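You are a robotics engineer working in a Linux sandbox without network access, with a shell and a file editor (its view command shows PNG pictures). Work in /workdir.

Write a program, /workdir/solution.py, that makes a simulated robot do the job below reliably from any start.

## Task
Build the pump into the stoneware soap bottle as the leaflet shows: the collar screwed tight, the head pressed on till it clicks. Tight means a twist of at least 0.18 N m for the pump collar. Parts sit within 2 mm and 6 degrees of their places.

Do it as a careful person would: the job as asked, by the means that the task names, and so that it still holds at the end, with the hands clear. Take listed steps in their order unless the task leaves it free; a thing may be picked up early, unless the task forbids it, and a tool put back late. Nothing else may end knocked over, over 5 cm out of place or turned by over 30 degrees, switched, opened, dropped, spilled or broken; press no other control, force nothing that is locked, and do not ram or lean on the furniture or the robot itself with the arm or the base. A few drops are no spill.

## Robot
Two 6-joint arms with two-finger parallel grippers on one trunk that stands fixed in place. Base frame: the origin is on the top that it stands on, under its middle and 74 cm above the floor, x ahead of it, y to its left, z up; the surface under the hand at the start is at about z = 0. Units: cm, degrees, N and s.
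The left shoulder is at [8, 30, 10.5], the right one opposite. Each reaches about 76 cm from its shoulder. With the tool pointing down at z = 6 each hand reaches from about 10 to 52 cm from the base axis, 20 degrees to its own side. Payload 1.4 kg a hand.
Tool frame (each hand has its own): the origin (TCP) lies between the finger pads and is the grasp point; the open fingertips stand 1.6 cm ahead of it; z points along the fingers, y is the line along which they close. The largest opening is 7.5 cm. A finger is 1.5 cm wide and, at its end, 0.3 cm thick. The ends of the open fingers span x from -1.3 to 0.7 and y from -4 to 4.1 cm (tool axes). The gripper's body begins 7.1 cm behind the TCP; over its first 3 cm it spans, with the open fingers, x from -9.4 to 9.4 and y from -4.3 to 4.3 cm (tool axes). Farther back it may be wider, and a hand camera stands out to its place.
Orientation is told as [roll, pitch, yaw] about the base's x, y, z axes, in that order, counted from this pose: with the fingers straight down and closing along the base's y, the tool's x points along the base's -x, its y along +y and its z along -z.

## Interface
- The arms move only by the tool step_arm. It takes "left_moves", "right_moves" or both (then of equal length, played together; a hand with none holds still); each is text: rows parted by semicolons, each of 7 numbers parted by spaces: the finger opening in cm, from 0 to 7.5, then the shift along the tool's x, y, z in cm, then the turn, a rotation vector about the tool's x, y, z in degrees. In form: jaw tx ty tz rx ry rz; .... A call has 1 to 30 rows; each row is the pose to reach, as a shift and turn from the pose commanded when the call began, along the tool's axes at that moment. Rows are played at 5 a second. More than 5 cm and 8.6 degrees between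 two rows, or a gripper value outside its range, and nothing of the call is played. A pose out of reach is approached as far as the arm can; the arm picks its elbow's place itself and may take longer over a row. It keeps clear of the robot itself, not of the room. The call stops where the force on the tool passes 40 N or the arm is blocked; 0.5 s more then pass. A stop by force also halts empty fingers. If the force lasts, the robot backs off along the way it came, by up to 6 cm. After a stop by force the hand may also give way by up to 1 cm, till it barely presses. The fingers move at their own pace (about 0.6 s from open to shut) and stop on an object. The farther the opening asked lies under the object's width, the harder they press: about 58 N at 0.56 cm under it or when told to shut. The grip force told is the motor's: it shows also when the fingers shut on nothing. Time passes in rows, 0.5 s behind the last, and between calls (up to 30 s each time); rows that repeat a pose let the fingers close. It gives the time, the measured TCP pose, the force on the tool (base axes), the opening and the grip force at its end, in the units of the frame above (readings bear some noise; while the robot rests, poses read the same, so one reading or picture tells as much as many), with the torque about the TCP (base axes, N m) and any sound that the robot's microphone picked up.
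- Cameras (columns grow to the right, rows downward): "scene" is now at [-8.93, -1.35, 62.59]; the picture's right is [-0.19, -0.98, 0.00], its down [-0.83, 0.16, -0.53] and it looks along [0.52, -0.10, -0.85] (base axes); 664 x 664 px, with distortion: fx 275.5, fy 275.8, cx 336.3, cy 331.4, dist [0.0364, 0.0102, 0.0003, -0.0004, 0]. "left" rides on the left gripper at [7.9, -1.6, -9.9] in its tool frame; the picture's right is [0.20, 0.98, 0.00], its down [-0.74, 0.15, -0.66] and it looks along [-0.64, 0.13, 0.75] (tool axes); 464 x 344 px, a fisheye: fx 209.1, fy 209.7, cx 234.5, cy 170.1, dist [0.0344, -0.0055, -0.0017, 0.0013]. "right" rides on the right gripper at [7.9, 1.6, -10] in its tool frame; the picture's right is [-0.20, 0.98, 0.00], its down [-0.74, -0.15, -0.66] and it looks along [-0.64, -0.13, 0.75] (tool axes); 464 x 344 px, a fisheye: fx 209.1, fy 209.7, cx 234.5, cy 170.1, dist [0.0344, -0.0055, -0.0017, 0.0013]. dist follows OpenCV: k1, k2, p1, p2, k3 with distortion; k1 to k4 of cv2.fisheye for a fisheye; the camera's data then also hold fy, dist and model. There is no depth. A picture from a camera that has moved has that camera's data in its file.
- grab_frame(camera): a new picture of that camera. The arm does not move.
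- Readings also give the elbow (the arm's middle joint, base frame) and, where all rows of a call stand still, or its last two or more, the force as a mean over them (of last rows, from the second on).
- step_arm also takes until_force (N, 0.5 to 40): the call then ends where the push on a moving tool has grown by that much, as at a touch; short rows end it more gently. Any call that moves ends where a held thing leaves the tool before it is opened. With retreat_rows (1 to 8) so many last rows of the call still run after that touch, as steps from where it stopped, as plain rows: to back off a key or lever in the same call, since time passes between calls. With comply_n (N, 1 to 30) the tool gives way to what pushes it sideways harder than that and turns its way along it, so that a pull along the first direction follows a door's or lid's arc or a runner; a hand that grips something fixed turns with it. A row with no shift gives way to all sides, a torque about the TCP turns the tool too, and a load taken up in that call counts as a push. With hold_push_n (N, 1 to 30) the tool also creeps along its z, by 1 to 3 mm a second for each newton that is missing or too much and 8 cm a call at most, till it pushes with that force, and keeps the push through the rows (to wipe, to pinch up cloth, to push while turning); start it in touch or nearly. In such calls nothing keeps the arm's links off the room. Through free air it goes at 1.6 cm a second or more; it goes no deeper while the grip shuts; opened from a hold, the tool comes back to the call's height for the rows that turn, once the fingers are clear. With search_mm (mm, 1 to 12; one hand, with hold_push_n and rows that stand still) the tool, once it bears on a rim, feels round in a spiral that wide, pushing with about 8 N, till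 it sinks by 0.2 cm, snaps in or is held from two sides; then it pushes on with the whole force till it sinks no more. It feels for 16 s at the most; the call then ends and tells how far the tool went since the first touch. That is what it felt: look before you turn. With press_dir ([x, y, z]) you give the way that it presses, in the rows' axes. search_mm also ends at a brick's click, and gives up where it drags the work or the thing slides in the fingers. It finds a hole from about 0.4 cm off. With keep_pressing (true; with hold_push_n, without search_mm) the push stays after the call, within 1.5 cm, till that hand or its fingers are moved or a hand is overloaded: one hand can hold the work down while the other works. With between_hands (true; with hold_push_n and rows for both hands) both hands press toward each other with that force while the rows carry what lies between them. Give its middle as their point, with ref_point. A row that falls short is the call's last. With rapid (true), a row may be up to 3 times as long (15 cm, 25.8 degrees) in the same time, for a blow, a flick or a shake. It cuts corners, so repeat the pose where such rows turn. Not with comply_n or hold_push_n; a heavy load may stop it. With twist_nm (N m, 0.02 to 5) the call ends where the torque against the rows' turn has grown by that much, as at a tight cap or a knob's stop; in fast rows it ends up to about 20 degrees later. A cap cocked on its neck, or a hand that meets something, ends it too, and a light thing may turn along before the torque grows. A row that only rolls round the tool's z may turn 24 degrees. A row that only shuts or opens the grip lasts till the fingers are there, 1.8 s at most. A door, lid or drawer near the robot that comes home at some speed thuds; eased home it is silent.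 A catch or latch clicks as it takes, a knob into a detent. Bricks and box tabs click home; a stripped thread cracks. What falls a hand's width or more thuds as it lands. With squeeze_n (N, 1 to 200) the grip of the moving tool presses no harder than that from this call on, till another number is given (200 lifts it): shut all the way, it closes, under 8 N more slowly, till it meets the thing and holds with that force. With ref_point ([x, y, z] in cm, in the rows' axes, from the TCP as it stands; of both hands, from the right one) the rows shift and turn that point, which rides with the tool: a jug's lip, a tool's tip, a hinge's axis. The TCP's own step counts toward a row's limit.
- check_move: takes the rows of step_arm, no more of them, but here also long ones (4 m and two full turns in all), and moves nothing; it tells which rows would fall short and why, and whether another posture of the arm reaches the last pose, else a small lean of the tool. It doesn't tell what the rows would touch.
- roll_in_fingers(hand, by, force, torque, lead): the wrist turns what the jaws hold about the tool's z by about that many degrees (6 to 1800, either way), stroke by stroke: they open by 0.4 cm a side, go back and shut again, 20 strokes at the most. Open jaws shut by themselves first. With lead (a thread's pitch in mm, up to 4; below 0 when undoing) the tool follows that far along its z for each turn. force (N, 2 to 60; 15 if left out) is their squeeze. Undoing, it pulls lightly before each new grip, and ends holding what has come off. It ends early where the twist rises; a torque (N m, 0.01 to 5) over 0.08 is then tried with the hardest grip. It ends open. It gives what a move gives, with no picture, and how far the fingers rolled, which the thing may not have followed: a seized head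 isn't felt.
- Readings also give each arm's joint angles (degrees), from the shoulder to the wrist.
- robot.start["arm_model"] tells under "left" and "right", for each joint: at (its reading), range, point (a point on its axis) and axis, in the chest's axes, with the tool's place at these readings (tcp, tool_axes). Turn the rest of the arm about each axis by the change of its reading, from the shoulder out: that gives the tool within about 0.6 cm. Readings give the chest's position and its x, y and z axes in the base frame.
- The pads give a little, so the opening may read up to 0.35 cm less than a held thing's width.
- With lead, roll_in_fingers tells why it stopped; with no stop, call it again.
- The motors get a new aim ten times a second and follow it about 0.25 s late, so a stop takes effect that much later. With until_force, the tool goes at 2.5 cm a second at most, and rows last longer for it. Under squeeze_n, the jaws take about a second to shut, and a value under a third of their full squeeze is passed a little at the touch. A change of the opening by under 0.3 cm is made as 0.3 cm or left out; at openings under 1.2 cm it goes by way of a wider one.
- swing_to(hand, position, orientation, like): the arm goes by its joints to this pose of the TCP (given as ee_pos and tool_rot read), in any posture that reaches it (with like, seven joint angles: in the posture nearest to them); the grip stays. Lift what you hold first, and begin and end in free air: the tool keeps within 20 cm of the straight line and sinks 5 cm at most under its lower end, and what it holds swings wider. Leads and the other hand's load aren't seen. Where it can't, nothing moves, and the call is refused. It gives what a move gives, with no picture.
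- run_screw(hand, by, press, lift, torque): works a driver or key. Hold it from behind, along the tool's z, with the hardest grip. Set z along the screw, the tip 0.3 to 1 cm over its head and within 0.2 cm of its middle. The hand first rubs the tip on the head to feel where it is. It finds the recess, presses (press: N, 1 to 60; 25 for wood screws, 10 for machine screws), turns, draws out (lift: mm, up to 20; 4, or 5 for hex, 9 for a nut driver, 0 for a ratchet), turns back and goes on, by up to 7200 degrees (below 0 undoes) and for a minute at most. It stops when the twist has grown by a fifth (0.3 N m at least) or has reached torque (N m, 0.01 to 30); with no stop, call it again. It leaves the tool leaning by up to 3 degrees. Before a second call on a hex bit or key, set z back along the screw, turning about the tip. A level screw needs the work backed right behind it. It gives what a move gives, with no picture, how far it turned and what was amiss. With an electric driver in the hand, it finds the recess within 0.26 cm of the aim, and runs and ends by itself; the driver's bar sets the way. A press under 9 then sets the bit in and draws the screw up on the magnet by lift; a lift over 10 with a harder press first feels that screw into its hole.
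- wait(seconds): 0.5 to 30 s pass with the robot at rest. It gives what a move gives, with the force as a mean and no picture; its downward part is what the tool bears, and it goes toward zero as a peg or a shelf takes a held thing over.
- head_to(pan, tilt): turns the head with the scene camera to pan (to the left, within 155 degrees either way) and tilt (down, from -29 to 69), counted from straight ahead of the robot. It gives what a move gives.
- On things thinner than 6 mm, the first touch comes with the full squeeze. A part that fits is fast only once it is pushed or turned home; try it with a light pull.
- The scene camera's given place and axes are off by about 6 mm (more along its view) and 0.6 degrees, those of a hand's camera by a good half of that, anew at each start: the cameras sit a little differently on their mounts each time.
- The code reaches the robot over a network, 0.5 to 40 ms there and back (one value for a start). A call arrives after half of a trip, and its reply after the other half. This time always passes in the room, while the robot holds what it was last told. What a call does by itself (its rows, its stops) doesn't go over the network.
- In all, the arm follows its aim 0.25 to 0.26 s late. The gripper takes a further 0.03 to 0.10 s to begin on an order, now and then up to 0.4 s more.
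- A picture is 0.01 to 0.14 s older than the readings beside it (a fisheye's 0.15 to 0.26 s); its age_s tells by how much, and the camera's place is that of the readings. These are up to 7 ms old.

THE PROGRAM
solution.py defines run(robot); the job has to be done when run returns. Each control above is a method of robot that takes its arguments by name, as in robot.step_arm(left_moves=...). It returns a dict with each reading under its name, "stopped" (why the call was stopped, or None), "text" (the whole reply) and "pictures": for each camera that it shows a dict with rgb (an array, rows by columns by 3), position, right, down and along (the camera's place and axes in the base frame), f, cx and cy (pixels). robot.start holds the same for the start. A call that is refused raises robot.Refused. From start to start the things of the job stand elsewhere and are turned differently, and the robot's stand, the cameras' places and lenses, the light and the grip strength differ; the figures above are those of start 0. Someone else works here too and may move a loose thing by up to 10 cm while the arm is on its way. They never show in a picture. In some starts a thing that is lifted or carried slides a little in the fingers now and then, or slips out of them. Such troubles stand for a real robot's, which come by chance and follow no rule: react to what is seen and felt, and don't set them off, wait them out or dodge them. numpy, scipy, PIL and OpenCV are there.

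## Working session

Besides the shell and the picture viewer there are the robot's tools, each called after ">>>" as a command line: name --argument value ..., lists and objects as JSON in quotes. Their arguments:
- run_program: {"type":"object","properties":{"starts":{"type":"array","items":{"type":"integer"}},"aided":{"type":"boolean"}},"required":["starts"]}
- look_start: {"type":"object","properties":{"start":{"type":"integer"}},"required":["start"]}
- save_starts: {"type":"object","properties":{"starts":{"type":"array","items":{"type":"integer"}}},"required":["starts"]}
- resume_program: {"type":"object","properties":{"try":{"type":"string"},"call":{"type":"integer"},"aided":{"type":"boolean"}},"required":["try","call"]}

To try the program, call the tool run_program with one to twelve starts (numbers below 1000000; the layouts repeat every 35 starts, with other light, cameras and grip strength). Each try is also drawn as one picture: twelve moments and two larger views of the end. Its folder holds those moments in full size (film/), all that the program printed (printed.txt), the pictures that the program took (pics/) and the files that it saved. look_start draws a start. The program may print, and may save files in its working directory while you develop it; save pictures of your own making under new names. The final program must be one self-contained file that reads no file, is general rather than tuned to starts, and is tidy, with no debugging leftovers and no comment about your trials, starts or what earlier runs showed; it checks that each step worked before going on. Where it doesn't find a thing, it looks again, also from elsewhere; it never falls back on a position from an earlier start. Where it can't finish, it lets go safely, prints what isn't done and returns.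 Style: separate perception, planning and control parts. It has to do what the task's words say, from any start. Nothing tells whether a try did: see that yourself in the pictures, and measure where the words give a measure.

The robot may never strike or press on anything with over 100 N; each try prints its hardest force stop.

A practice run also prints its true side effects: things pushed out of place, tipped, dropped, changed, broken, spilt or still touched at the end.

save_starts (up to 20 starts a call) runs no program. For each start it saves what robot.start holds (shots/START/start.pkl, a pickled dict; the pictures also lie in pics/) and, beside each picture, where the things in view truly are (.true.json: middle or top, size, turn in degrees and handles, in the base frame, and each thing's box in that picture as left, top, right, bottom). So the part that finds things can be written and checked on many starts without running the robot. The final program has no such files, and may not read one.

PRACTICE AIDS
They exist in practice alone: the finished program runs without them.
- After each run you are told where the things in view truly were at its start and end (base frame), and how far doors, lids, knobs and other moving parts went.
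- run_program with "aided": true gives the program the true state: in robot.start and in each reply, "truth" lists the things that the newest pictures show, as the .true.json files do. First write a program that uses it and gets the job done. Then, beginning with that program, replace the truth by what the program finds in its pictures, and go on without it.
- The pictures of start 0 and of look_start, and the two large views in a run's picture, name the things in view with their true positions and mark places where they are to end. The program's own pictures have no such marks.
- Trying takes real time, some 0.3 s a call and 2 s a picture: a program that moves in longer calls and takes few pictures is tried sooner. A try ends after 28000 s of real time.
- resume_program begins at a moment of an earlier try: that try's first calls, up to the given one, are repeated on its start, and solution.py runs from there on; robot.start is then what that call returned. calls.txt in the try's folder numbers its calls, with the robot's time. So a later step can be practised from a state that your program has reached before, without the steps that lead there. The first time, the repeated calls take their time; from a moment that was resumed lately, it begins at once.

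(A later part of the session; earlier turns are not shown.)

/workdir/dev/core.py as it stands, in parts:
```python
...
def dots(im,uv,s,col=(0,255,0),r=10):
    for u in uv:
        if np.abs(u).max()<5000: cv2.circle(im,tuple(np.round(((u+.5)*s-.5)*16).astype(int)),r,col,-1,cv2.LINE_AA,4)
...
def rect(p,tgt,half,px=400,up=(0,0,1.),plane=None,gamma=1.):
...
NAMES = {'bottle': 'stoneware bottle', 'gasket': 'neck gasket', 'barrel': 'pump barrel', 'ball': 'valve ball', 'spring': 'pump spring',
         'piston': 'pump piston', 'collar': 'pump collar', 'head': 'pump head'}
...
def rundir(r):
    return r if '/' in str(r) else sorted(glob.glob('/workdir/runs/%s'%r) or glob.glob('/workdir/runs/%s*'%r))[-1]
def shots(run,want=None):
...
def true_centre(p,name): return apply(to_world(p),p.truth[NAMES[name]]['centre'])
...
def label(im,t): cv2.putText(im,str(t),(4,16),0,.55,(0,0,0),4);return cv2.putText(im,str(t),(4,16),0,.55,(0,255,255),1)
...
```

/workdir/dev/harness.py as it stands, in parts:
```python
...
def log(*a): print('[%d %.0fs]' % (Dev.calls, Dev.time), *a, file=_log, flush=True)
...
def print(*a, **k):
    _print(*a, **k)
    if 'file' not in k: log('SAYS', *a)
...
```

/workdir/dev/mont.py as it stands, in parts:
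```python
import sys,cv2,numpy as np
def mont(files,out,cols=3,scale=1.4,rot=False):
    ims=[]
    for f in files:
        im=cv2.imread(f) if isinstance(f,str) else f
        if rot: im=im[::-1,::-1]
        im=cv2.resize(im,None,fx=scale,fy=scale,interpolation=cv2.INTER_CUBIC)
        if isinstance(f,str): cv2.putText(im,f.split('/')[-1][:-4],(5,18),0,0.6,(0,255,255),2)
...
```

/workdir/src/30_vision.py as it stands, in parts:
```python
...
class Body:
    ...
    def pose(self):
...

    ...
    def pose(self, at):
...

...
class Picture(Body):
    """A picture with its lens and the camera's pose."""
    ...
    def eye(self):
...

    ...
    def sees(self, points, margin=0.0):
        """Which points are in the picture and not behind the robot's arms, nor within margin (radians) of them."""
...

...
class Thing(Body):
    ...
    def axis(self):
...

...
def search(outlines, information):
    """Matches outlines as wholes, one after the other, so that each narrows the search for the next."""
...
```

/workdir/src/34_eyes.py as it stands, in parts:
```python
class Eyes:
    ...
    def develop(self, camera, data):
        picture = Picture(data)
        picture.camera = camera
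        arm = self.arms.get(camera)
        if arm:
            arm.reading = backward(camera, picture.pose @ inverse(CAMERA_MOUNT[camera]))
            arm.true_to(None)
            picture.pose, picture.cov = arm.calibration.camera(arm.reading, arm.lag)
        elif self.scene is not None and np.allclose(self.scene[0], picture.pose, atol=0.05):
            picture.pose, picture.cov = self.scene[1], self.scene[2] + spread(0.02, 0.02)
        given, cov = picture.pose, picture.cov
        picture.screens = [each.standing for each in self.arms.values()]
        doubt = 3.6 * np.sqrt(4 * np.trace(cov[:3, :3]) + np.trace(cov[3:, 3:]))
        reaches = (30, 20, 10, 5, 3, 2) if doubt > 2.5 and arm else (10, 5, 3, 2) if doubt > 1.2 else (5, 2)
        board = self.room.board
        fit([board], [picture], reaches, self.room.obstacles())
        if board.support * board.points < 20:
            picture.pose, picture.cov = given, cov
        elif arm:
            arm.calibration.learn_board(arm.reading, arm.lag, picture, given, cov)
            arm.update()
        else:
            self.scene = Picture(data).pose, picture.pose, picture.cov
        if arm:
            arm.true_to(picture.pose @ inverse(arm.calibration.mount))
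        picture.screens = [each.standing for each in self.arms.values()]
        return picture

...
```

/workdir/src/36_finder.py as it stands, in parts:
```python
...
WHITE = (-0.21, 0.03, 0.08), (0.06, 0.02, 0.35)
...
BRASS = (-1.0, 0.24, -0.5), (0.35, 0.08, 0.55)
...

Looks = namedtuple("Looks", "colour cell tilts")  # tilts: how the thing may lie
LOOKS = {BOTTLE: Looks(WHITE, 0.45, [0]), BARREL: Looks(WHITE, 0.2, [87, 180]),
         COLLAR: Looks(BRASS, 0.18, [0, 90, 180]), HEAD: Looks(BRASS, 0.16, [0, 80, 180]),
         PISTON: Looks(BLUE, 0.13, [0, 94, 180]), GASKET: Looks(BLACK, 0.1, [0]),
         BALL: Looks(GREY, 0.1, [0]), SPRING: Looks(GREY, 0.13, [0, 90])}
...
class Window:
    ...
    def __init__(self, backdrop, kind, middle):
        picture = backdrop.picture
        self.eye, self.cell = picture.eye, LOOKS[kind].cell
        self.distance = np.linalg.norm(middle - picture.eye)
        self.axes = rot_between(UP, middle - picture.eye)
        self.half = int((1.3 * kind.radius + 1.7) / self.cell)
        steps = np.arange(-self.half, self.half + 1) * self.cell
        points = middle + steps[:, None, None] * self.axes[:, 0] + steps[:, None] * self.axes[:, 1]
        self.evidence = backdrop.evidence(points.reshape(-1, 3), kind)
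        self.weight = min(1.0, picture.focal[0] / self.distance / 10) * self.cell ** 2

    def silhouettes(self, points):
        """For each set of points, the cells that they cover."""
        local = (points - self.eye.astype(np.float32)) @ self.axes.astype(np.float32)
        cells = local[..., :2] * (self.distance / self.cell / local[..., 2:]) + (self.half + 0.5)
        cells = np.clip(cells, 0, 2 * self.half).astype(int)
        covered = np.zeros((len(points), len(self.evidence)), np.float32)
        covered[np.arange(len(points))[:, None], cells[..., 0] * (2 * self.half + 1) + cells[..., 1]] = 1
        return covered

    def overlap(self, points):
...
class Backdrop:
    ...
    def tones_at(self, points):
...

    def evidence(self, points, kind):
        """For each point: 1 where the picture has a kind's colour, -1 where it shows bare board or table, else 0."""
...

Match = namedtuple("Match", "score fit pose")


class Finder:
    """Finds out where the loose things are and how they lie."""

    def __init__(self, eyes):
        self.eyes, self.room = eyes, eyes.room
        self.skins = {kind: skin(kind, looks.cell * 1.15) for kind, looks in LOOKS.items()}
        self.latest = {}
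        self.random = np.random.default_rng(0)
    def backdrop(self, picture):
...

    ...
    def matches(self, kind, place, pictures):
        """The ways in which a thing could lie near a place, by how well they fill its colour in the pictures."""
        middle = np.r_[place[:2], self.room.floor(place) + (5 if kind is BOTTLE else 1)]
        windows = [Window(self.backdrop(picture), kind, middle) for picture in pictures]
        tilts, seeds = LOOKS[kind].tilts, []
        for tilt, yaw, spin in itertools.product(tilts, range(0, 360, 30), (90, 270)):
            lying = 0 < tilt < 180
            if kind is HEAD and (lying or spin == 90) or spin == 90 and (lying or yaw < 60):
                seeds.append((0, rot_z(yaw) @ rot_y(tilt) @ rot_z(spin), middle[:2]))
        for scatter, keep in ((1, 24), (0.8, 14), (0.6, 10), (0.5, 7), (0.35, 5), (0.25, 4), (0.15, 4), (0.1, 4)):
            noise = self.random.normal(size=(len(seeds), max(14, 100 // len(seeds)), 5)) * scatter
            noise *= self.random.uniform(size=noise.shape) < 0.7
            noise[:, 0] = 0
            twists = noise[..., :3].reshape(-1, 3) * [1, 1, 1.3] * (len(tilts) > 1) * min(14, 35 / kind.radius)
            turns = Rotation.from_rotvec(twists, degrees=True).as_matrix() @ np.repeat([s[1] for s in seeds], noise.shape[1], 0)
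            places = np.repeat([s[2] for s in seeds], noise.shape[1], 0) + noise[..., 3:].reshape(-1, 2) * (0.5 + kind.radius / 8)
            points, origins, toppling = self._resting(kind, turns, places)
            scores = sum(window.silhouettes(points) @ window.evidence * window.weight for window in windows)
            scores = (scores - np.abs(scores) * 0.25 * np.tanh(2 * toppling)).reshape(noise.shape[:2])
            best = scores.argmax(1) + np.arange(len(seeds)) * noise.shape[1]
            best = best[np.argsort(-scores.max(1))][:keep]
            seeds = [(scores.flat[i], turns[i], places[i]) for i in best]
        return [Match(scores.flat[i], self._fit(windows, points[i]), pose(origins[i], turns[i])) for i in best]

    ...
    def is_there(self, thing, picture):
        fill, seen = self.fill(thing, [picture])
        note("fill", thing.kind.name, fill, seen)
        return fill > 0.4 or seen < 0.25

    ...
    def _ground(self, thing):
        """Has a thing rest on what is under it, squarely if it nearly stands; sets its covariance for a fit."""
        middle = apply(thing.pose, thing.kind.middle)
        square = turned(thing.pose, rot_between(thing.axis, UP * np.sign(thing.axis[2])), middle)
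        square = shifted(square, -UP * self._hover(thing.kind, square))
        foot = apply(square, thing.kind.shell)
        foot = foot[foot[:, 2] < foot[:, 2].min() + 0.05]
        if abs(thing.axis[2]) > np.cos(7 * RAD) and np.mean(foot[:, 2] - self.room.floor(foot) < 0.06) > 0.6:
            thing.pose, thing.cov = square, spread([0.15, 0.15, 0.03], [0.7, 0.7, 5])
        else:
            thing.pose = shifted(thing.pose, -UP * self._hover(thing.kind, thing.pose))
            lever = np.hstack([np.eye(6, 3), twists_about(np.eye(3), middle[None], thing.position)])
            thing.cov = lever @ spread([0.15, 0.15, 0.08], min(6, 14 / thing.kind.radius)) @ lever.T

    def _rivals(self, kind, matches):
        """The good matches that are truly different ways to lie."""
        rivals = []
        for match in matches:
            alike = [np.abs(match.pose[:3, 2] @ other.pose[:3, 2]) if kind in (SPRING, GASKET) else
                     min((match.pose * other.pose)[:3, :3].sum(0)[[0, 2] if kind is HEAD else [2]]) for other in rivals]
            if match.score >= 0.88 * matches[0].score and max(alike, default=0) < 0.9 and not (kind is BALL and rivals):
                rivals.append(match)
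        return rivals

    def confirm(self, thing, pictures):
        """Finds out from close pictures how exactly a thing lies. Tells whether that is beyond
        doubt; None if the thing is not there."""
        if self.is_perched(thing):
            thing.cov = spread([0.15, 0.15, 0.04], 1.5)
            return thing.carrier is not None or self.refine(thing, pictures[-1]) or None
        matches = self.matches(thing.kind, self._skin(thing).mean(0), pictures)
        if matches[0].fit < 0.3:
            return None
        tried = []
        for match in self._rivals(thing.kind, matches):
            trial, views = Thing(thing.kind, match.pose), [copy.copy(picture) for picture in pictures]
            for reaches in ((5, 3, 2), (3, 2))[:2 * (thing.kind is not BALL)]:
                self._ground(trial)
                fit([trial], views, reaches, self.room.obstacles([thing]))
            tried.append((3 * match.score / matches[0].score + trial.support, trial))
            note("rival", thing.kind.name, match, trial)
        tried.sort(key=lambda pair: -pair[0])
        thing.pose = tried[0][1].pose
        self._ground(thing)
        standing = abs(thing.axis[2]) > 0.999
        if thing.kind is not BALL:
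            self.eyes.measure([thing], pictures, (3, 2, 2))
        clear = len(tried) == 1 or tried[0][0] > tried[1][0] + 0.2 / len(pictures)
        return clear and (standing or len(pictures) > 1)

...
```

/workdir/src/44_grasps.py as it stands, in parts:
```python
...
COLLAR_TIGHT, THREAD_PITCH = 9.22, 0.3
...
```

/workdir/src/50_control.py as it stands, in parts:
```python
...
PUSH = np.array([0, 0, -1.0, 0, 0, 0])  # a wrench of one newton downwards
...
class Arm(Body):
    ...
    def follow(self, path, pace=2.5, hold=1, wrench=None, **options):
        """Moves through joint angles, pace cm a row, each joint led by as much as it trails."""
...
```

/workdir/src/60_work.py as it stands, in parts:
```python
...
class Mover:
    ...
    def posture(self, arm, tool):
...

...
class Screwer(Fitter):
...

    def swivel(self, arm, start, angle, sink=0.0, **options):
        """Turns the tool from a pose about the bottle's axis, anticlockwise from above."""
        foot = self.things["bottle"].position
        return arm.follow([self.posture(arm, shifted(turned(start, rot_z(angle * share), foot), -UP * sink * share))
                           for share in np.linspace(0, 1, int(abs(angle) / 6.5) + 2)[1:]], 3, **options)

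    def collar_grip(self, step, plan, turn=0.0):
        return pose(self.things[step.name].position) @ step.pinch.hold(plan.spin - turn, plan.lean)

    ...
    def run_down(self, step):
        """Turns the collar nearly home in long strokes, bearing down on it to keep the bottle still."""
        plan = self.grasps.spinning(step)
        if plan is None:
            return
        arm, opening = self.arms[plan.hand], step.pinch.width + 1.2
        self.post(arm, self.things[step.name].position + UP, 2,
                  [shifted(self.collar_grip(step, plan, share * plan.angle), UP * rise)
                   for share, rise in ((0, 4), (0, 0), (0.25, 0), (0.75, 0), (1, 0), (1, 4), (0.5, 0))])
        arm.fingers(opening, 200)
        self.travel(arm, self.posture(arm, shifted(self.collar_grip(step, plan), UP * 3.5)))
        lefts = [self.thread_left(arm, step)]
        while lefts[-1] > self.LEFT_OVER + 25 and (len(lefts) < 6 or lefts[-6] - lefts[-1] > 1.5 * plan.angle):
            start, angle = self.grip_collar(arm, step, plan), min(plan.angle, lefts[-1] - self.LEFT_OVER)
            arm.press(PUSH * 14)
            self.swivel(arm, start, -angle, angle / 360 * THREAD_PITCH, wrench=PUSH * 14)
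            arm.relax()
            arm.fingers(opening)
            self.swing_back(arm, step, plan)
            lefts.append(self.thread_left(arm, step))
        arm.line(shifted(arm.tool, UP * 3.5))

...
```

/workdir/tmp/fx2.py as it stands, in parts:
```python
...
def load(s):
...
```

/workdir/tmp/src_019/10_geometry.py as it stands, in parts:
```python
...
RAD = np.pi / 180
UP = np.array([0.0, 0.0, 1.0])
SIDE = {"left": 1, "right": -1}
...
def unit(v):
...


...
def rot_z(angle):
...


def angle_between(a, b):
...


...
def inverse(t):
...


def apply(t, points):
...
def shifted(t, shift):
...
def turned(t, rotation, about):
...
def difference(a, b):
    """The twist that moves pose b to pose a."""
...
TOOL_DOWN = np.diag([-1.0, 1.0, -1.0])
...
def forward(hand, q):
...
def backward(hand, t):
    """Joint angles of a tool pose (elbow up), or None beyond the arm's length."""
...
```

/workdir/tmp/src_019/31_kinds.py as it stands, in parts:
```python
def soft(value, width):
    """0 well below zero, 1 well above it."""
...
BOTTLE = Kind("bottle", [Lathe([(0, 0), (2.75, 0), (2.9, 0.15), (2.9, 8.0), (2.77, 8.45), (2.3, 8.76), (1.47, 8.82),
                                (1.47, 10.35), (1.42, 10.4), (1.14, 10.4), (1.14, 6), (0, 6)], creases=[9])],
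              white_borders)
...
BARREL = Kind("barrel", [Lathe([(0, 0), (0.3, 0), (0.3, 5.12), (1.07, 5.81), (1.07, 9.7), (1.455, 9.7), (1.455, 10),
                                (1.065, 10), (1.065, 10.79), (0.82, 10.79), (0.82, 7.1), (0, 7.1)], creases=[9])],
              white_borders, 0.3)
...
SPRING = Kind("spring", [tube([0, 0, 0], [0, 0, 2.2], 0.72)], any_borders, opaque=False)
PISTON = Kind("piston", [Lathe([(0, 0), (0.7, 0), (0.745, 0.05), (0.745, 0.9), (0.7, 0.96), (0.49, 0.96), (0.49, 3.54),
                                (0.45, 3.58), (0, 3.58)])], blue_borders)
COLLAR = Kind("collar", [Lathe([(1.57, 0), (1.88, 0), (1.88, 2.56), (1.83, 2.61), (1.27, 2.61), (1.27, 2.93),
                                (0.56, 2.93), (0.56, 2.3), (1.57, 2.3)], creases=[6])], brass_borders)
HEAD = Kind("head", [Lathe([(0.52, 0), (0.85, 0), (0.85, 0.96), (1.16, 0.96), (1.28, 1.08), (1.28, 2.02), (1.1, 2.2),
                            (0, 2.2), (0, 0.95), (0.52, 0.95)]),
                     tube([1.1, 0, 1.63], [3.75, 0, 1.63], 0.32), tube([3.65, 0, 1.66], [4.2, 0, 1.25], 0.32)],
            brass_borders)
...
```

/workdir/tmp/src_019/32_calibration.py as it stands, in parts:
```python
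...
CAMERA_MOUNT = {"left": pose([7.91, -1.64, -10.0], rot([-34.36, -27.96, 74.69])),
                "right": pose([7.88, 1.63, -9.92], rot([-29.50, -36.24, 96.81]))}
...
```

View /workdir/tmp/o.png

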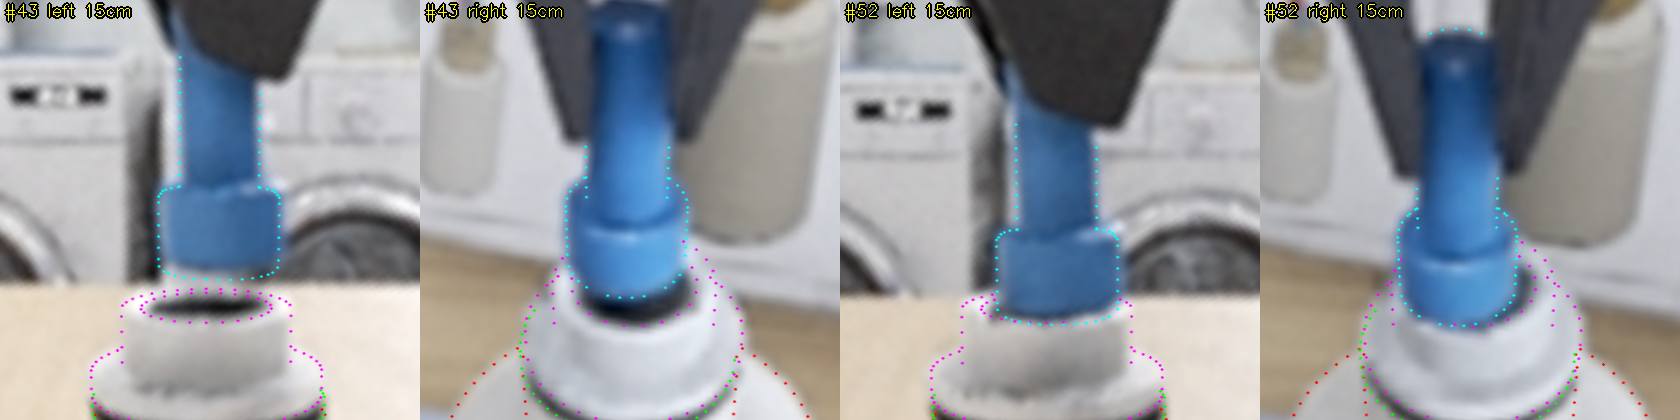

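```bash
cd /workdir && cat > tmp/t2.py <<'E'
import sys; sys.path.insert(0,'/workdir/dev')
from core import *
run,hand,k0,k1=sys.argv[1],sys.argv[2],int(sys.argv[3]),int(sys.argv[4])
D=pickle.load(open(rundir(run)+'/trace.pkl','rb'));S=pickle.load(open(rundir(run)+'/shots.pkl','rb'))
ref=None;last=None
for k in range(k0,k1+1):
    f=D['fits'][k]
    for j,at in f['pictures']:
        s=S[j]
        if s['camera']!=hand: continue
        a=s['arms'][hand]
        b=[t for n,t,c in f['things'] if n=='bottle'][0]; h=f['things'][-1][1]
        if ref is None: ref=a['base'],a['mount'],b
        at=shifted(at,ref[2][:3,3]-b[:3,3])
        q=backward(hand,inverse(ref[0])@at@inverse(ref[1]));e=q-a['reading']
        if last is None: e0=e;r0=a['reading']
        print(k,s['call'],'read',a['reading']-r0,'true-read',e-e0,'lag',a['lag'],'tip',(h[:3,3]-b[:3,3]))
        last=1
E
python3 tmp/t2.py 020_start8 right 37 60 | sed 's/  */ /g; s/\[ /[/g'
```

```text
37 251 read [0. 0. 0. 0. 0. 0.] true-read [0. 0. 0. 0. 0. 0.] lag [-0.29 -1.84 0.98 -1.44 -0.31 -0.81] tip [0.02 0.07 12.15]
38 257 read [0.01 -0.3 0.25 -0.13 0.45 -0.07] true-read [-0.08 0.07 -0.36 0.08 0.11 -0.21] lag [-0.06 0.2 -0.13 -0.04 -0.95 0.45] tip [-0.03 0.19 12.35]
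39 263 read [-0.04 -0.3 0.27 0.14 0.84 -1.8 ] true-read [-0.11 0.04 -0.32 0.05 0.04 -0. ] lag [-0.02 0.09 -0.13 -0.15 -0.23 -0.8 ] tip [-0.12 0.01 12.29]
40 266 read [-0.03 -0.28 0.24 0.17 0.72 -1.78] true-read [-0.11 0.05 -0.33 0.05 0.11 -0.11] lag [-0.04 0.07 -0.09 -0.17 -1.26 -0.11] tip [-0.1 0. 12.28]
41 270 read [-0.01 -0.25 0.25 0.13 0.76 -1.36] true-read [-0.13 -0. -0.3 0.03 0.03 -0.27] lag [-0.1 0.04 -0.11 -0.13 -0.17 0.41] tip [-0.1 0.02 12.27]
42 275 read [-0.06 -0.27 0.23 0.16 1.24 -2.12] true-read [-0.11 0.07 -0.33 0.04 -0.06 -0.03] lag [-0.07 0.06 -0.08 -0.15 0.2 -0.95] tip [-0.15 0.07 12.27]
43 282 read [-0.03 -0.2 0.12 0.28 0.87 -1.3 ] true-read [-0.16 0.04 -0.3 0.04 0.04 -0.29] lag [-0.12 -0.01 0.03 -0.2 -0.15 0.4 ] tip [-0.11 0.02 12.27]
44 287 read [-0.11 0.75 0.16 0.2 1.45 -1.32] true-read [-0.13 -0.06 -0.29 0.04 -0.06 -0.17] lag [-0.08 1.57 -0.02 -0.09 0.12 -0.02] tip [-0.17 0.16 11.74]
45 290 read [-0.09 0.11 -0.03 0.3 1.38 -1.27] true-read [-0.12 0.06 -0.19 -0. -0.05 -0.18] lag [-0.1 -1.74 0.17 -0.19 0.18 -0.07] tip [-0.17 0.16 12.1 ]
46 294 read [-0.14 0.1 -0.04 0.32 1.38 -1.29] true-read [-0.11 0.03 -0.17 -0.01 -0.14 -0.15] lag [-0.05 -1.79 0.1 -0.16 0.44 -0.05] tip [-0.14 0.12 12.12]
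47 299 read [-0.18 -0.19 0.1 0.3 1.01 -1.33] true-read [-0.08 0.05 -0.32 0.02 0.13 -0.14] lag [-0.08 -0.04 -0.07 -0.1 -1.13 -0.01] tip [-0.14 0.08 12.31]
48 303 read [-0.21 -0.14 0.07 0.25 1.32 -1.96] true-read [-0.12 -0.01 -0.27 0.05 -0.08 -0.04] lag [-0.05 -0.03 -0.05 -0.05 0.18 -0.89] tip [-0.12 0.02 12.3 ]
49 307 read [-0.2 -0.1 0.04 0.27 1.17 -1.91] true-read [-0.08 0. -0.27 0.05 -0.14 -0.09] lag [-0.06 -0.07 -0.01 -0.06 0.57 -0.15] tip [-0.09 -0. 12.28]
50 315 read [-0.26 -0.04 -0.06 0.33 1.36 -2.27] true-read [-0.11 -0.02 -0.21 0.03 0.01 -0.04] lag [-0.02 -0.09 0.08 -0.11 -0.25 -0.81] tip [-0.14 0.01 12.26]
51 323 read [-0.08 0.71 -0.74 1.11 0.76 -2.29] true-read [-0.38 0.01 -0.26 0.05 0.06 -0.09] lag [0.56 -0.09 -0.11 -1.56 -1.07 -0.82] tip [0.01 -0.22 12.08]
52 332 read [-0.03 1.38 -0.68 0.82 1.05 -1.59] true-read [-0.09 -0.07 -0.32 0.07 -0.06 -0.17] lag [-0.07 1.55 -0.17 0.01 0.12 0.03] tip [-0.1 0.14 11.75]
53 335 read [-0.06 0.38 -0.88 1. 1.02 -1.56] true-read [-0.07 0.11 -0.26 0.01 -0.04 -0.13] lag [-0.04 -1.49 0.08 -0.17 0.15 -0. ] tip [-0.14 0.12 12.33]
54 342 read [-0.08 0.45 -0.81 0.96 0.7 -1.62] true-read [-0.1 0.02 -0.26 0.03 -0.04 -0.21] lag [-0.03 -0.03 0.01 -0.12 0.13 0.35] tip [-0.05 -0. 12.3 ]
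55 347 read [-0.04 0.51 -0.82 0.98 0.55 -2.03] true-read [-0.12 0.01 -0.27 0.03 0.04 -0.05] lag [-0.06 -0.09 0.02 -0.13 -0.16 -0.97] tip [-0.03 -0.04 12.28]
56 351 read [-0.01 0.47 -0.7 0.91 0.57 -1.38] true-read [-0.16 -0. -0.27 0.04 -0.01 -0.27] lag [-0.1 -0.04 -0.1 -0.06 -0.12 0.25] tip [-0.04 -0.02 12.25]
57 359 read [-0.01 0.46 -0.73 0.98 0.88 -1.98] true-read [-0.16 0.06 -0.3 0.04 -0.09 -0.07] lag [0.07 0. -0.07 -0.11 0.36 -0.32] tip [-0.09 -0.01 12.23]
58 365 read [0.01 0.57 -0.83 1.02 0.4 -1.04] true-read [-0.14 -0.01 -0.22 0.01 -0.01 -0.26] lag [-0.13 -0.11 0.03 -0.14 0.13 0.25] tip [-0.03 -0.01 12.22]
59 369 read [-0.06 0.52 -0.74 0.99 0.95 -1.09] true-read [-0.13 0.02 -0.28 0.02 -0.12 -0.18] lag [-0.05 -0.04 -0.06 -0.11 0.41 0.05] tip [-0.11 0.06 12.2 ]
60 374 read [-0.09 2.15 -0.62 0.92 0.83 -1.71] true-read [-0.1 0.01 -0.28 0.01 -0.07 -0.11] lag [-0.07 0.74 -0.18 -0.02 0.08 -0.22] tip [0.02 0.04 11.11]
```

```bash
cd /workdir && cat > tmp/t3.py <<'E'
import sys; sys.path.insert(0,'/workdir/dev')
from core import *
for run in sys.argv[1:]:
    D=pickle.load(open(rundir(run)+'/trace.pkl','rb'));S=pickle.load(open(rundir(run)+'/shots.pkl','rb'))
    T={c:a for c,n,a in D['trace']}
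    for h in SIDE:
        E=[];F=[]
        for s in S:
            if s['camera']!=h or s['call']<20: continue
            c=max(k for k in T if k<=s['call'])
            E.append(difference(forward(h,s['arms'][h]['reading']),forward(h,T[c][h][1])))
            R=forward(h,T[c][h][1])[:3,:3];F.append(np.r_[R.T@E[-1][:3],R.T@E[-1][3:]])
        print(run,h,len(E),'base',np.mean(E,0),np.std(E,0),'tool',np.mean(F,0),np.std(F,0))
E
python3 tmp/t3.py 020_start8 020_start20 016_start20; python3 - <<'E'
import pickle,numpy as np,sys
sys.path.insert(0,'/workdir/dev')
from core import *
from scipy.spatial.transform import Rotation as R
for s in range(0,8):
    st=pickle.load(open('/workdir/shots/%d/start.pkl'%s,'rb'))
    o=[]
    for h in SIDE:
        t=pose(st[h+'_ee_pos'],R.from_euler('xyz',st[h+'_tool_rot'],degrees=True).as_matrix()@TOOL_DOWN)
        o.append(difference(inverse(t)@Picture(st['pictures'][h]).pose,CAMERA_MOUNT[h]))
    print(s,*o,st['chest position'])
E
```

```text
020_start8 left 102 base [-0.02 -0.03  0.04  0.03 -0.04 -0.  ] [0.02 0.03 0.03 0.03 0.03 0.04] tool [-0.04 -0.01  0.    0.    0.01  0.04] [0.03 0.04 0.02 0.04 0.04 0.04]
020_start8 right 97 base [-0.06  0.05  0.01  0.03 -0.02  0.  ] [0.02 0.02 0.02 0.03 0.04 0.05] tool [ 0.03  0.06 -0.01 -0.02 -0.03 -0.  ] [0.05 0.03 0.02 0.03 0.04 0.05]
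020_start20 left 82 base [ 0.05 -0.05  0.02 -0.01 -0.04  0.05] [0.02 0.03 0.03 0.04 0.05 0.11] tool [-0.06  0.01  0.03 -0.04 -0.01 -0.02] [0.03 0.03 0.03 0.07 0.04 0.11]
020_start20 right 82 base [-0.   -0.07  0.01 -0.   -0.02  0.  ] [0.02 0.02 0.02 0.03 0.03 0.03] tool [ 0.01 -0.01 -0.05 -0.01 -0.01 -0.01] [0.04 0.03 0.02 0.03 0.03 0.04]
016_start20 left 79 base [ 0.04 -0.05  0.01  0.   -0.02 -0.01] [0.02 0.02 0.02 0.03 0.04 0.03] tool [-0.06  0.01  0.03 -0.02 -0.    0.02] [0.02 0.03 0.03 0.03 0.04 0.04]
016_start20 right 76 base [-0.   -0.07  0.    0.01 -0.02 -0.  ] [0.02 0.02 0.02 0.02 0.02 0.02] tool [ 0.02  0.01 -0.05 -0.   -0.   -0.01] [0.04 0.03 0.02 0.02 0.02 0.03]
0 [-0.01  0.02  0.03 -0.02  0.01  0.06] [-0.   -0.02 -0.04 -0.04  0.05  0.11] [0.0, -0.02, 10.52]
1 [-0.05  0.   -0.    0.    0.03  0.02] [-0.04 -0.04 -0.04  0.02  0.03  0.07] [-0.02, -0.02, 10.47]
2 [ 0.05 -0.01 -0.02  0.02  0.02 -0.03] [ 0.1   0.01 -0.01 -0.01  0.06  0.02] [0.01, -0.0, 10.51]
3 [-0.03  0.03 -0.03  0.04  0.02 -0.08] [-0.08  0.07 -0.04  0.    0.06 -0.03] [-0.01, -0.02, 10.51]
4 [-0.03  0.02 -0.03 -0.05 -0.   -0.04] [-0.02  0.03 -0.01 -0.04 -0.01 -0.11] [0.0, -0.01, 10.49]
5 [ 0.    0.01 -0.01  0.1   0.01 -0.05] [ 0.09  0.06 -0.02  0.05  0.06 -0.14] [0.01, -0.0, 10.5]
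6 [-0.06 -0.05 -0.01  0.01 -0.08 -0.05] [ 0.01 -0.05 -0.01  0.1  -0.1  -0.02] [-0.0, -0.01, 10.5]
7 [ 0.01  0.06 -0.01  0.   -0.01 -0.08] [-0.05  0.04 -0.01  0.06  0.03 -0.11] [-0.03, -0.01, 10.49]
```

```bash
cd /workdir && python3 - <<'E'
import re
s=open('src/34_eyes.py').read()
s=s.replace("            arm.reading = backward(camera, picture.pose @ inverse(CAMERA_MOUNT[camera]))\n","")
open('src/34_eyes.py','w').write(s)
s=open('src/60_work.py').read()
old=s[s.index("    def swivel("):s.index("    def collar_grip(")]
new='''    def swivel(self, arm, start, angle, **options):
        """Turns the tool on about the bottle's axis till it is at this angle from start, anticlockwise
        from above. With the collar in its fingers it follows the thread."""
        foot, turn = self.things["bottle"].position, difference(arm.tool, start)[5]
        lead = UP * THREAD_PITCH / 360 * (arm.jaw == 0)
        return arm.follow([self.posture(arm, shifted(turned(start, rot_z(each), foot), lead * each))
                           for each in np.linspace(turn, angle, int(abs(angle - turn) / 6.5) + 2)[1:]], 3, **options)

'''
s=s.replace(old,new).replace("self.swivel(arm, start, -angle, angle / 360 * THREAD_PITCH, wrench=PUSH * 14)","self.swivel(arm, start, -angle, wrench=PUSH * 14)")
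open('src/60_work.py','w').write(s)
E
cat > tmp/c1.py <<'E'
import sys; sys.path.insert(0,'/workdir/dev')
from core import *
name=sys.argv[1];ims=[]
for r in sys.argv[2:]:
    A=shots(r,lambda i,s:(i<45 and not r.startswith('02')) or s['tag']==name and not s['arms']['left']['held'] and not s['arms']['right']['held'] and name not in s['built'])
    A=[p for p in A if p.camera!='scene' and NAMES[name] in p.truth]
    C=sorted([p for p in A if p.sees(true_centre(p,name)+np.array([[0,0,0],[1.5,0,0],[-1.5,0,0],[0,1.5,0],[0,-1.5,0]])).all()],key=lambda p:np.linalg.norm(p.eye-true_centre(p,name)))[:2]
    for p in C:
        c=true_centre(p,name);im,_=rect(p,c,3.2,260);ims.append(label(im,'%s %d %.0fcm t%d'%(r[4:],p.index,np.linalg.norm(p.eye-c),p.truth[NAMES[name]]['tilt'])))
ims+=[ims[0]*0]*(-len(ims)%6)
cv2.imwrite('tmp/o.png',np.vstack([np.hstack(ims[i:i+6]) for i in range(0,len(ims),6)]))
E
python3 tmp/c1.py collar 012_start0 013_start2 013_start3 013_start15 013_start19 013_start21 013_start33 020_start8 020_start20; python3 - <<'E'
import json
o=[]
for s in range(35):
    j=json.load(open('/workdir/shots/%d/pics/000_scene.true.json'%s));T={t['name']:t for t in (j if isinstance(j,list) else j['things'])}
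    o.append('%d:'%s+','.join('%s%d'%(k[5],T[k]['tilt']) if k in T else k[5]+'?' for k in ('pump collar','pump head','pump spring','pump piston') if k not in T or T[k]['tilt']>2))
print(' '.join(x for x in o if x[-1]!=':'))
E
```

```text
0:c22 2:c90 3:c21,h180 13:c28 15:c21,s90 16:c90 18:h7 19:h6 21:h32 22:h180 23:c90 24:c90 31:h180 33:h68 34:c27
```

View /workdir/tmp/o.png

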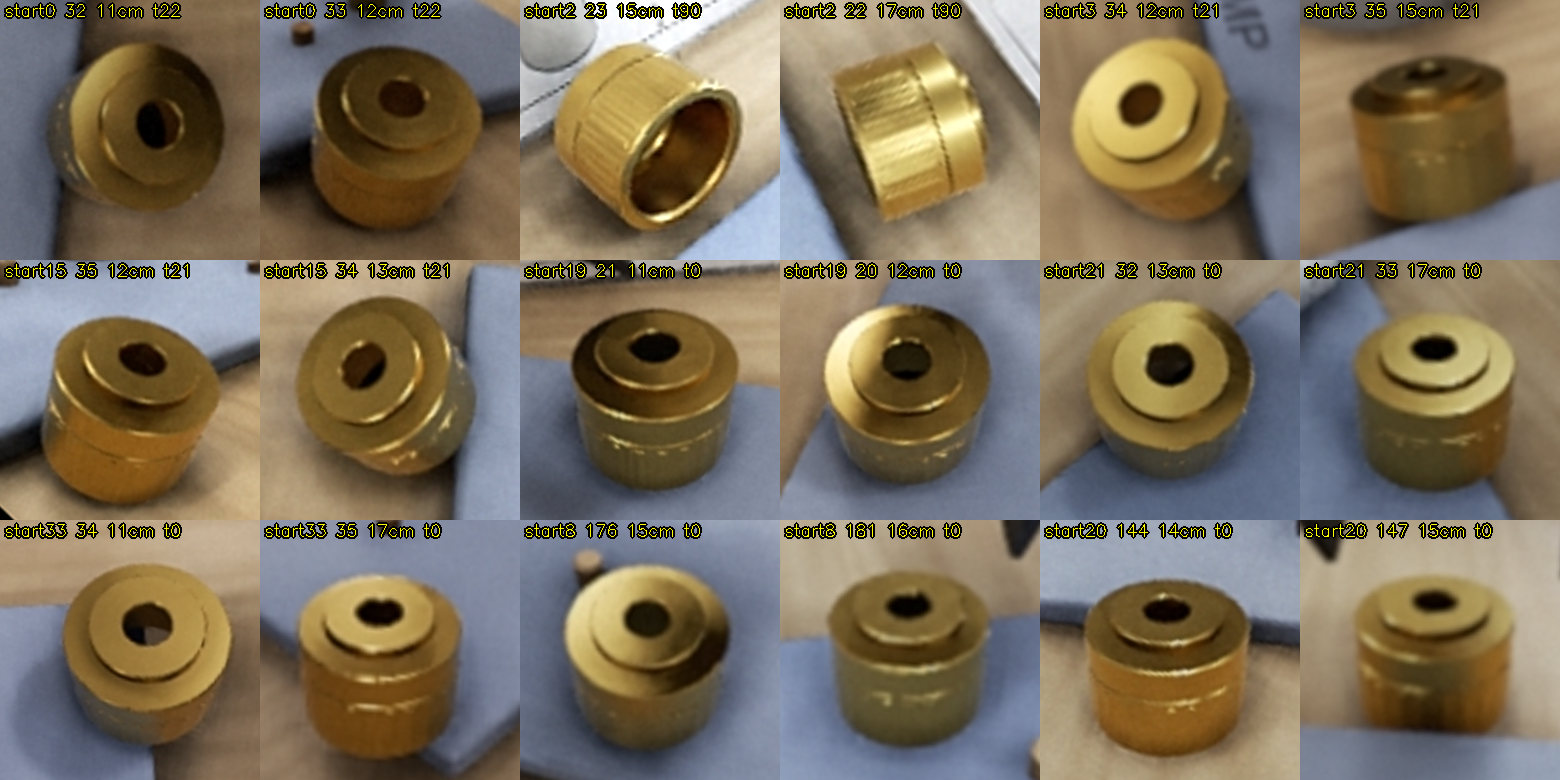

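```bash
cd /workdir && cat > tmp/i1.py <<'E'
import sys; sys.path.insert(0,'/workdir/dev')
from core import *
import re
ims=[]
for r in sys.argv[1:]:
    for l in open(rundir(r)+'/log.txt'):
        m=re.search(r'inside (\w+) pic (\d+)',l)
        if m:
            p=shots(r,lambda i,s:i==int(m[2]))[0];b=p.s['things']['bottle'];c=apply(b,[0,0,11.79])
            im,to=rect(p,c,1.7,260,plane=([0,-1,0],[1,0,0]),gamma=.7)
            for z,rr,col in ((11.79,.82,(0,255,0)),(8.2,.82,(0,0,255))): dots(im,to(apply(b,[rot_z(a)[:,0]*rr+UP*z for a in range(0,360,20)])),1,col,12)
            ims.append(label(im,'%s %s %.0fcm %.0f'%(r[9:],m[1],np.linalg.norm(p.eye-c),angle_between(p.eye-c,UP))))
ims+=[ims[0]*0]*(-len(ims)%6)
cv2.imwrite('tmp/o.png',np.vstack([np.hstack(ims[i:i+6]) for i in range(0,len(ims),6)]))
E
python3 tmp/i1.py 020_start8 020_start20; cp tmp/o.png tmp/o2.png; python3 tmp/c1.py head 013_start3 013_start19 013_start21 013_start33 014_start31 020_start8; python3 -c "
import cv2,numpy as np
cv2.imwrite('/workdir/tmp/o.png',np.vstack([cv2.imread('/workdir/tmp/o2.png'),cv2.imread('/workdir/tmp/o.png')]))"
```

```text
(no output)
```

View /workdir/tmp/o.png

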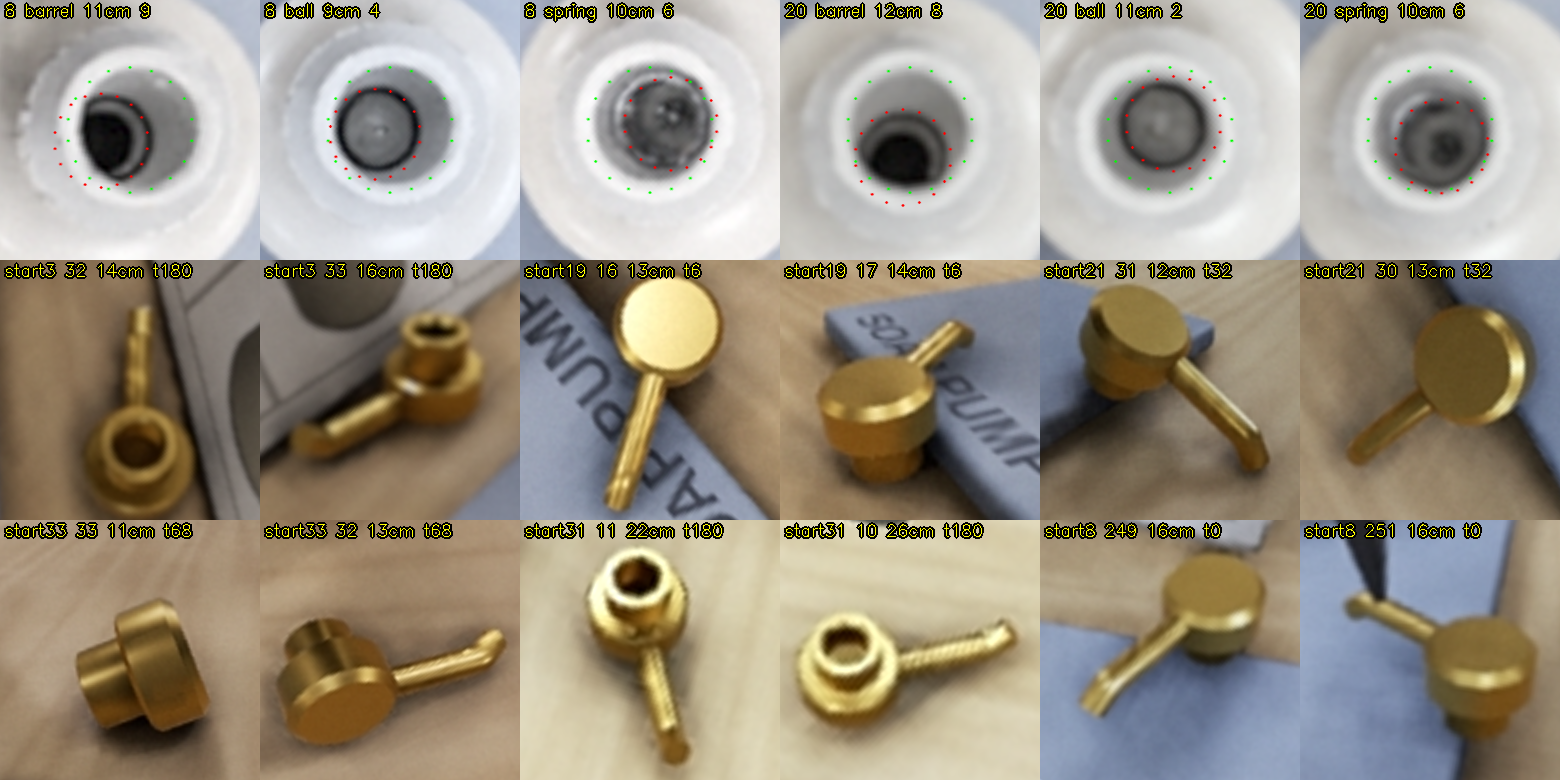

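```bash
cd /workdir && python3 - <<'E'
s=open('src/36_finder.py').read()
s=s.replace('''Looks = namedtuple("Looks", "colour cell tilts")  # tilts: how the thing may lie
LOOKS = {BOTTLE: Looks(WHITE, 0.45, [0]), BARREL: Looks(WHITE, 0.2, [87, 180]),
         COLLAR: Looks(BRASS, 0.18, [0, 90, 180]), HEAD: Looks(BRASS, 0.16, [0, 80, 180]),
''','''# tilts: how the thing may lie; holes: its dark openings, as (height, radius, facing up or down)
Looks = namedtuple("Looks", "colour cell tilts holes", defaults=[()])
LOOKS = {BOTTLE: Looks(WHITE, 0.45, [0]), BARREL: Looks(WHITE, 0.2, [87, 180]),
         COLLAR: Looks(BRASS, 0.18, [0, 25, 90, 180], [(2.93, 0.56, 1), (0, 1.5, -1)]),
         HEAD: Looks(BRASS, 0.16, [0, 75, 180], [(0, 0.5, -1)]),
''')
s=s.replace('''        self.weight = min(1.0, picture.focal[0] / self.distance / 10) * self.cell ** 2

    def silhouettes(self, points):
        """For each set of points, the cells that they cover."""
        local = (points - self.eye.astype(np.float32)) @ self.axes.astype(np.float32)
        cells = local[..., :2] * (self.distance / self.cell / local[..., 2:]) + (self.half + 0.5)
        cells = np.clip(cells, 0, 2 * self.half).astype(int)
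        covered = np.zeros((len(points), len(self.evidence)), np.float32)
        covered[np.arange(len(points))[:, None], cells[..., 0] * (2 * self.half + 1) + cells[..., 1]] = 1
        return covered
''','''        self.brightness, self.holes = backdrop.tones_at(points.reshape(-1, 3))[:, 2], LOOKS[kind].holes
        self.sharpness = min(1.0, picture.focal[0] / self.distance / 10)
        self.weight = self.sharpness * self.cell ** 2

    def _cells(self, points):
        local = (points - self.eye.astype(np.float32)) @ self.axes.astype(np.float32)
        cells = local[..., :2] * (self.distance / self.cell / local[..., 2:]) + (self.half + 0.5)
        return np.clip(cells, 0, 2 * self.half).astype(int) @ [2 * self.half + 1, 1]

    def silhouettes(self, points):
        """For each set of points, the cells that they cover."""
        covered = np.zeros((len(points), len(self.evidence)), np.float32)
        covered[np.arange(len(points))[:, None], self._cells(points)] = 1
        return covered

    def scores(self, points, origins, turns):
        """For each way to lie, how well it has its colour in its silhouette and the dark in its openings."""
        scores = self.silhouettes(points) @ self.evidence * self.weight
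        spokes = np.array([rot_z(turn)[:, 0] for turn in range(0, 360, 30)]) @ turns.transpose(0, 2, 1)
        for height, radius, side in self.holes:
            middles = origins + height * turns[:, :, 2]
            inner, rim = (self._cells(middles[:, None] + r * spokes) for r in (0.65 * radius, radius + 0.22))
            darker = soft(self.brightness[rim] - self.brightness[inner] - 0.3, 0.25) * (self.evidence[rim] > 0)
            facing = side * (unit(self.eye - middles) * turns[:, :, 2]).sum(1)
            seen = (self.evidence[rim] != 0).mean(1)
            scores += 3 * self.sharpness ** 2 * np.clip(4 * facing - 0.8, 0, 1) * (darker.mean(1) - 0.35 * seen)
        return scores
''')
s=s.replace('''            scores = sum(window.silhouettes(points) @ window.evidence * window.weight for window in windows)
''','''            scores = sum(window.scores(points, origins, turns) for window in windows)
''')
s=s.replace('''            best = best[np.argsort(-scores.max(1))][:keep]
''','''            best = best[np.argsort(-scores.max(1))]
            best = best[np.argsort(repeats(kind, turns[best]), kind="stable")][:keep]
''')
s=s.replace('''Match = namedtuple("Match", "score fit pose")
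''','''Match = namedtuple("Match", "score fit pose")


def repeats(kind, turns):
    """For each way to lie, how many of those before it are much the same."""
    alike = turns[:, :, 2] @ turns[:, :, 2].T
    if kind is HEAD:
        alike = np.minimum(alike, turns[:, :, 0] @ turns[:, :, 0].T)
    return np.tril((np.abs(alike) if kind is SPRING else alike) > 0.93, -1).sum(1)
''')
a=s.index("    def _rivals(");b=s.index("    def confirm(")
s=s[:a]+s[b:]
s=s.replace('''        for match in self._rivals(thing.kind, matches):
''','''        for match, repeated in zip(matches, repeats(thing.kind, np.array([match.pose[:3, :3] for match in matches]))):
            if repeated or match.score < 0.8 * matches[0].score:
                continue
''')
s=s.replace("((1, 24), (0.8, 14), (0.6, 10), (0.5, 7), (0.35, 5), (0.25, 4), (0.15, 4), (0.1, 4))","((1, 36), (0.8, 24), (0.7, 16), (0.6, 12), (0.5, 9), (0.35, 7), (0.25, 5), (0.15, 5), (0.1, 5))")
s=s.replace("max(14, 100 // len(seeds))","max(16, 150 // len(seeds))")
s=s.replace("if abs(thing.axis[2]) > np.cos(7 * RAD) and np.mean(","nearly = abs(thing.axis[2]) > np.cos((25 if thing.kind in (SPRING, PISTON) else 7) * RAD)\n        if nearly and np.mean(")
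s=s.replace("return fill > 0.4 or seen < 0.25","return fill > 0.4 or seen < 0.25 or thing.support > 0.6")
open('src/36_finder.py','w').write(s)
E
python3 tmp/f3.py 012_start0 013_start2 013_start3 013_start15 013_start19 013_start21 013_start33 2>&1 | grep -v "^      \(ball\|barrel\|piston\)" | cut -c1-220
```

```text
start0 | bar 0.75 0.3 t83/84 | col 0.55 0.1 t20/22 | hea 0.78 0.1 t5/0 | pis 0.76 0.2 t2/0 | spr 0.81 0.3 t11/0 12.0s
      collar  11cm False 0.1 t22/22 (11.77 t18 s0.39)(11.35 t104 s0.32)(11.21 t104 s0.27)(11.20 t114 s0.30)(11.00 t115 s0.31); 12cm True 0.1 t22/22 (26.28 t22 s0.59)(23.03 t104 s0.32)(22.78 t108 s0.35)(22.70 t150 s0.37)(
      head  12cm True 0.1 t1/0 (5.63 t1 s0.75)(5.14 t93 s0.31)(5.02 t85 s0.22)(4.95 t95 s0.27)(4.68 t40 s0.24); fill 0.95 0.90
      spring  14cm True 0.6 t0/0 (3.24 t0 s0.72)(2.77 t81 s0.65)(2.66 t50 s0.61); fill 0.99 0.89
start2 | bar 0.73 0.4 t93/91 | col 0.72 0.2 t94/90 | hea 0.73 0.1 t7/0 | pis 0.75 0.1 t0/0 | spr 0.73 0.1 t4/0 9.6s
      collar  15cm False 0.1 t93/90 s0.78; 17cm True 0.1 t90/90 (19.55 t90 s0.69)(15.93 t90 s0.54); fill 0.88 0.60
      head  13cm True 0.2 t0/0 (4.98 t0 s0.76)(4.51 t0 s0.50)(4.40 t68 s0.36)(4.33 t87 s0.18)(4.31 t95 s0.23); fill 0.94 0.82
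      gasket  14cm True 0.1 t1/0 s0.69; fill 0.40 0.30
      spring  11cm False 0.0 t0/0 (1.29 t0 s0.66)(1.20 t152 s0.71); 12cm True 0.1 t0/0 (3.03 t0 s0.61)(2.74 t157 s0.69); fill 0.88 0.46
start3 | bar 0.72 0.4 t88/91 | col 0.67 0.2 t25/21 | hea 0.67 0.2 t174/180 | pis 0.77 0.1 t3/0 | spr 0.78 0.2 t6/0 9.0s
      collar  12cm False 0.2 t22/21 (13.55 t21 s0.52)(11.48 t127 s0.31)(11.45 t89 s0.28)(11.36 t120 s0.21)(11.32 t85 s0.36); 15cm True 0.2 t21/21 (24.97 t21 s0.54)(23.01 t162 s0.48)(21.80 t180 s0.32)(21.45 t80 s0.28)(21.
      head  14cm False 0.5 t162/180 (7.28 t164 s0.38)(6.54 t180 s0.25)(6.21 t180 s0.26); 16cm True 0.2 t180/180 (11.86 t180 s0.38)(9.68 t180 s0.28); fill 0.89 0.88
      gasket  17cm True 0.2 t0/0 s0.74; fill 0.63 0.21
      spring  11cm False 0.3 t0/0 (1.16 t0 s0.53)(1.13 t0 s0.37)(1.13 t93 s0.42)(1.11 t148 s0.34)(1.05 t91 s0.50); 11cm True 0.2 t0/0 (3.55 t0 s0.59)(3.25 t139 s0.53)(3.17 t97 s0.40); fill 0.98 0.33
start15 | bar 0.71 0.2 t82/84 | col 0.70 0.5 t8/21 | hea 0.74 0.3 t13/0 | pis 0.70 0.3 t8/0 | spr 0.70 0.1 t93/90 7.6s
      collar  12cm False 0.5 t19/21 (12.95 t19 s0.68)(11.87 t78 s0.34)(11.85 t84 s0.34)(11.83 t107 s0.33)(11.79 t180 s0.29); 13cm True 0.3 t21/21 (25.06 t21 s0.54)(21.32 t88 s0.33)(21.10 t94 s0.23)(20.72 t95 s0.19)(20.69
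      head  12cm True 0.2 t0/0 (7.46 t0 s0.73)(6.71 t168 s0.53)(6.63 t63 s0.48)(6.17 t67 s0.23); fill 0.99 0.94
      gasket  14cm True 0.2 t1/0 s0.78; fill 0.83 0.26
      spring  10cm False 0.3 t105/90 (1.92 t103 s0.68)(1.84 t143 s0.26); 13cm True 0.2 t78/90 s0.52; fill 0.86 0.79
start19 | bar 0.77 0.3 t85/84 | col 0.70 0.2 t5/0 | hea 0.72 0.2 t6/6 | pis 0.72 0.2 t1/0 | spr 0.74 0.2 t4/0 8.5s
      collar  11cm True 0.1 t0/0 (13.84 t0 s0.64)(11.66 t180 s0.71)(11.37 t90 s0.30)(11.31 t95 s0.23)(11.28 t87 s0.25); fill 0.99 0.87
      head  13cm False 0.2 t7/6 s0.63; 14cm True 0.1 t6/6 s0.70; fill 0.92 0.55
      gasket  15cm True 0.1 t1/0 s0.69; fill 0.90 0.33
      spring  10cm True 0.2 t0/0 (3.03 t0 s0.52)(2.71 t95 s0.47); fill 0.99 0.90
start21 | bar 0.73 0.2 t82/84 | col 0.73 0.1 t1/0 | hea 0.69 0.3 t86/32 | pis 0.75 0.2 t0/0 | spr 0.75 0.3 t15/0 8.1s
      collar  13cm True 0.1 t0/0 (13.26 t0 s0.43)(11.61 t95 s0.32)(11.59 t86 s0.25)(11.57 t103 s0.25)(11.17 t88 s0.26); fill 0.99 0.90
      head  12cm False 0.1 t31/32 (6.72 t31 s0.65)(6.17 t71 s0.47); 13cm True 0.2 t32/32 (13.49 t32 s0.76)(12.97 t68 s0.37)(12.20 t100 s0.31); fill 0.94 0.89
      gasket  11cm True 0.1 t1/0 s0.66; fill 0.57 0.29
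start33 | bar 0.73 0.3 t88/91 | col 0.69 0.2 t6/0 | hea 0.62 0.3 t68/68 | pis 0.76 0.1 t3/0 | spr 0.78 0.1 t2/0 8.0s
      collar  11cm True 0.4 t1/0 (13.80 t1 s0.52)(12.39 t78 s0.22)(12.12 t84 s0.24)(11.70 t91 s0.30)(11.35 t112 s0.20); fill 0.95 0.90
      head  11cm False 3.3!! t70/68 (5.10 t70 s0.55)(4.89 t69 s0.66)(4.58 t59 s0.24)(4.34 t149 s0.34)(4.31 t180 s0.32); 12cm True 0.5 t68/68 (9.94 t68 s0.52)(9.67 t160 s0.32)(8.61 t16 s0.37)(7.97 t84 s0.20); fill 0.88 0.
      gasket  14cm True 0.1 t0/0 s0.63; fill 0.96 0.33
      spring  12cm True 0.1 t0/0 (2.61 t0 s0.72)(2.48 t84 s0.45); fill 0.99 0.92
```

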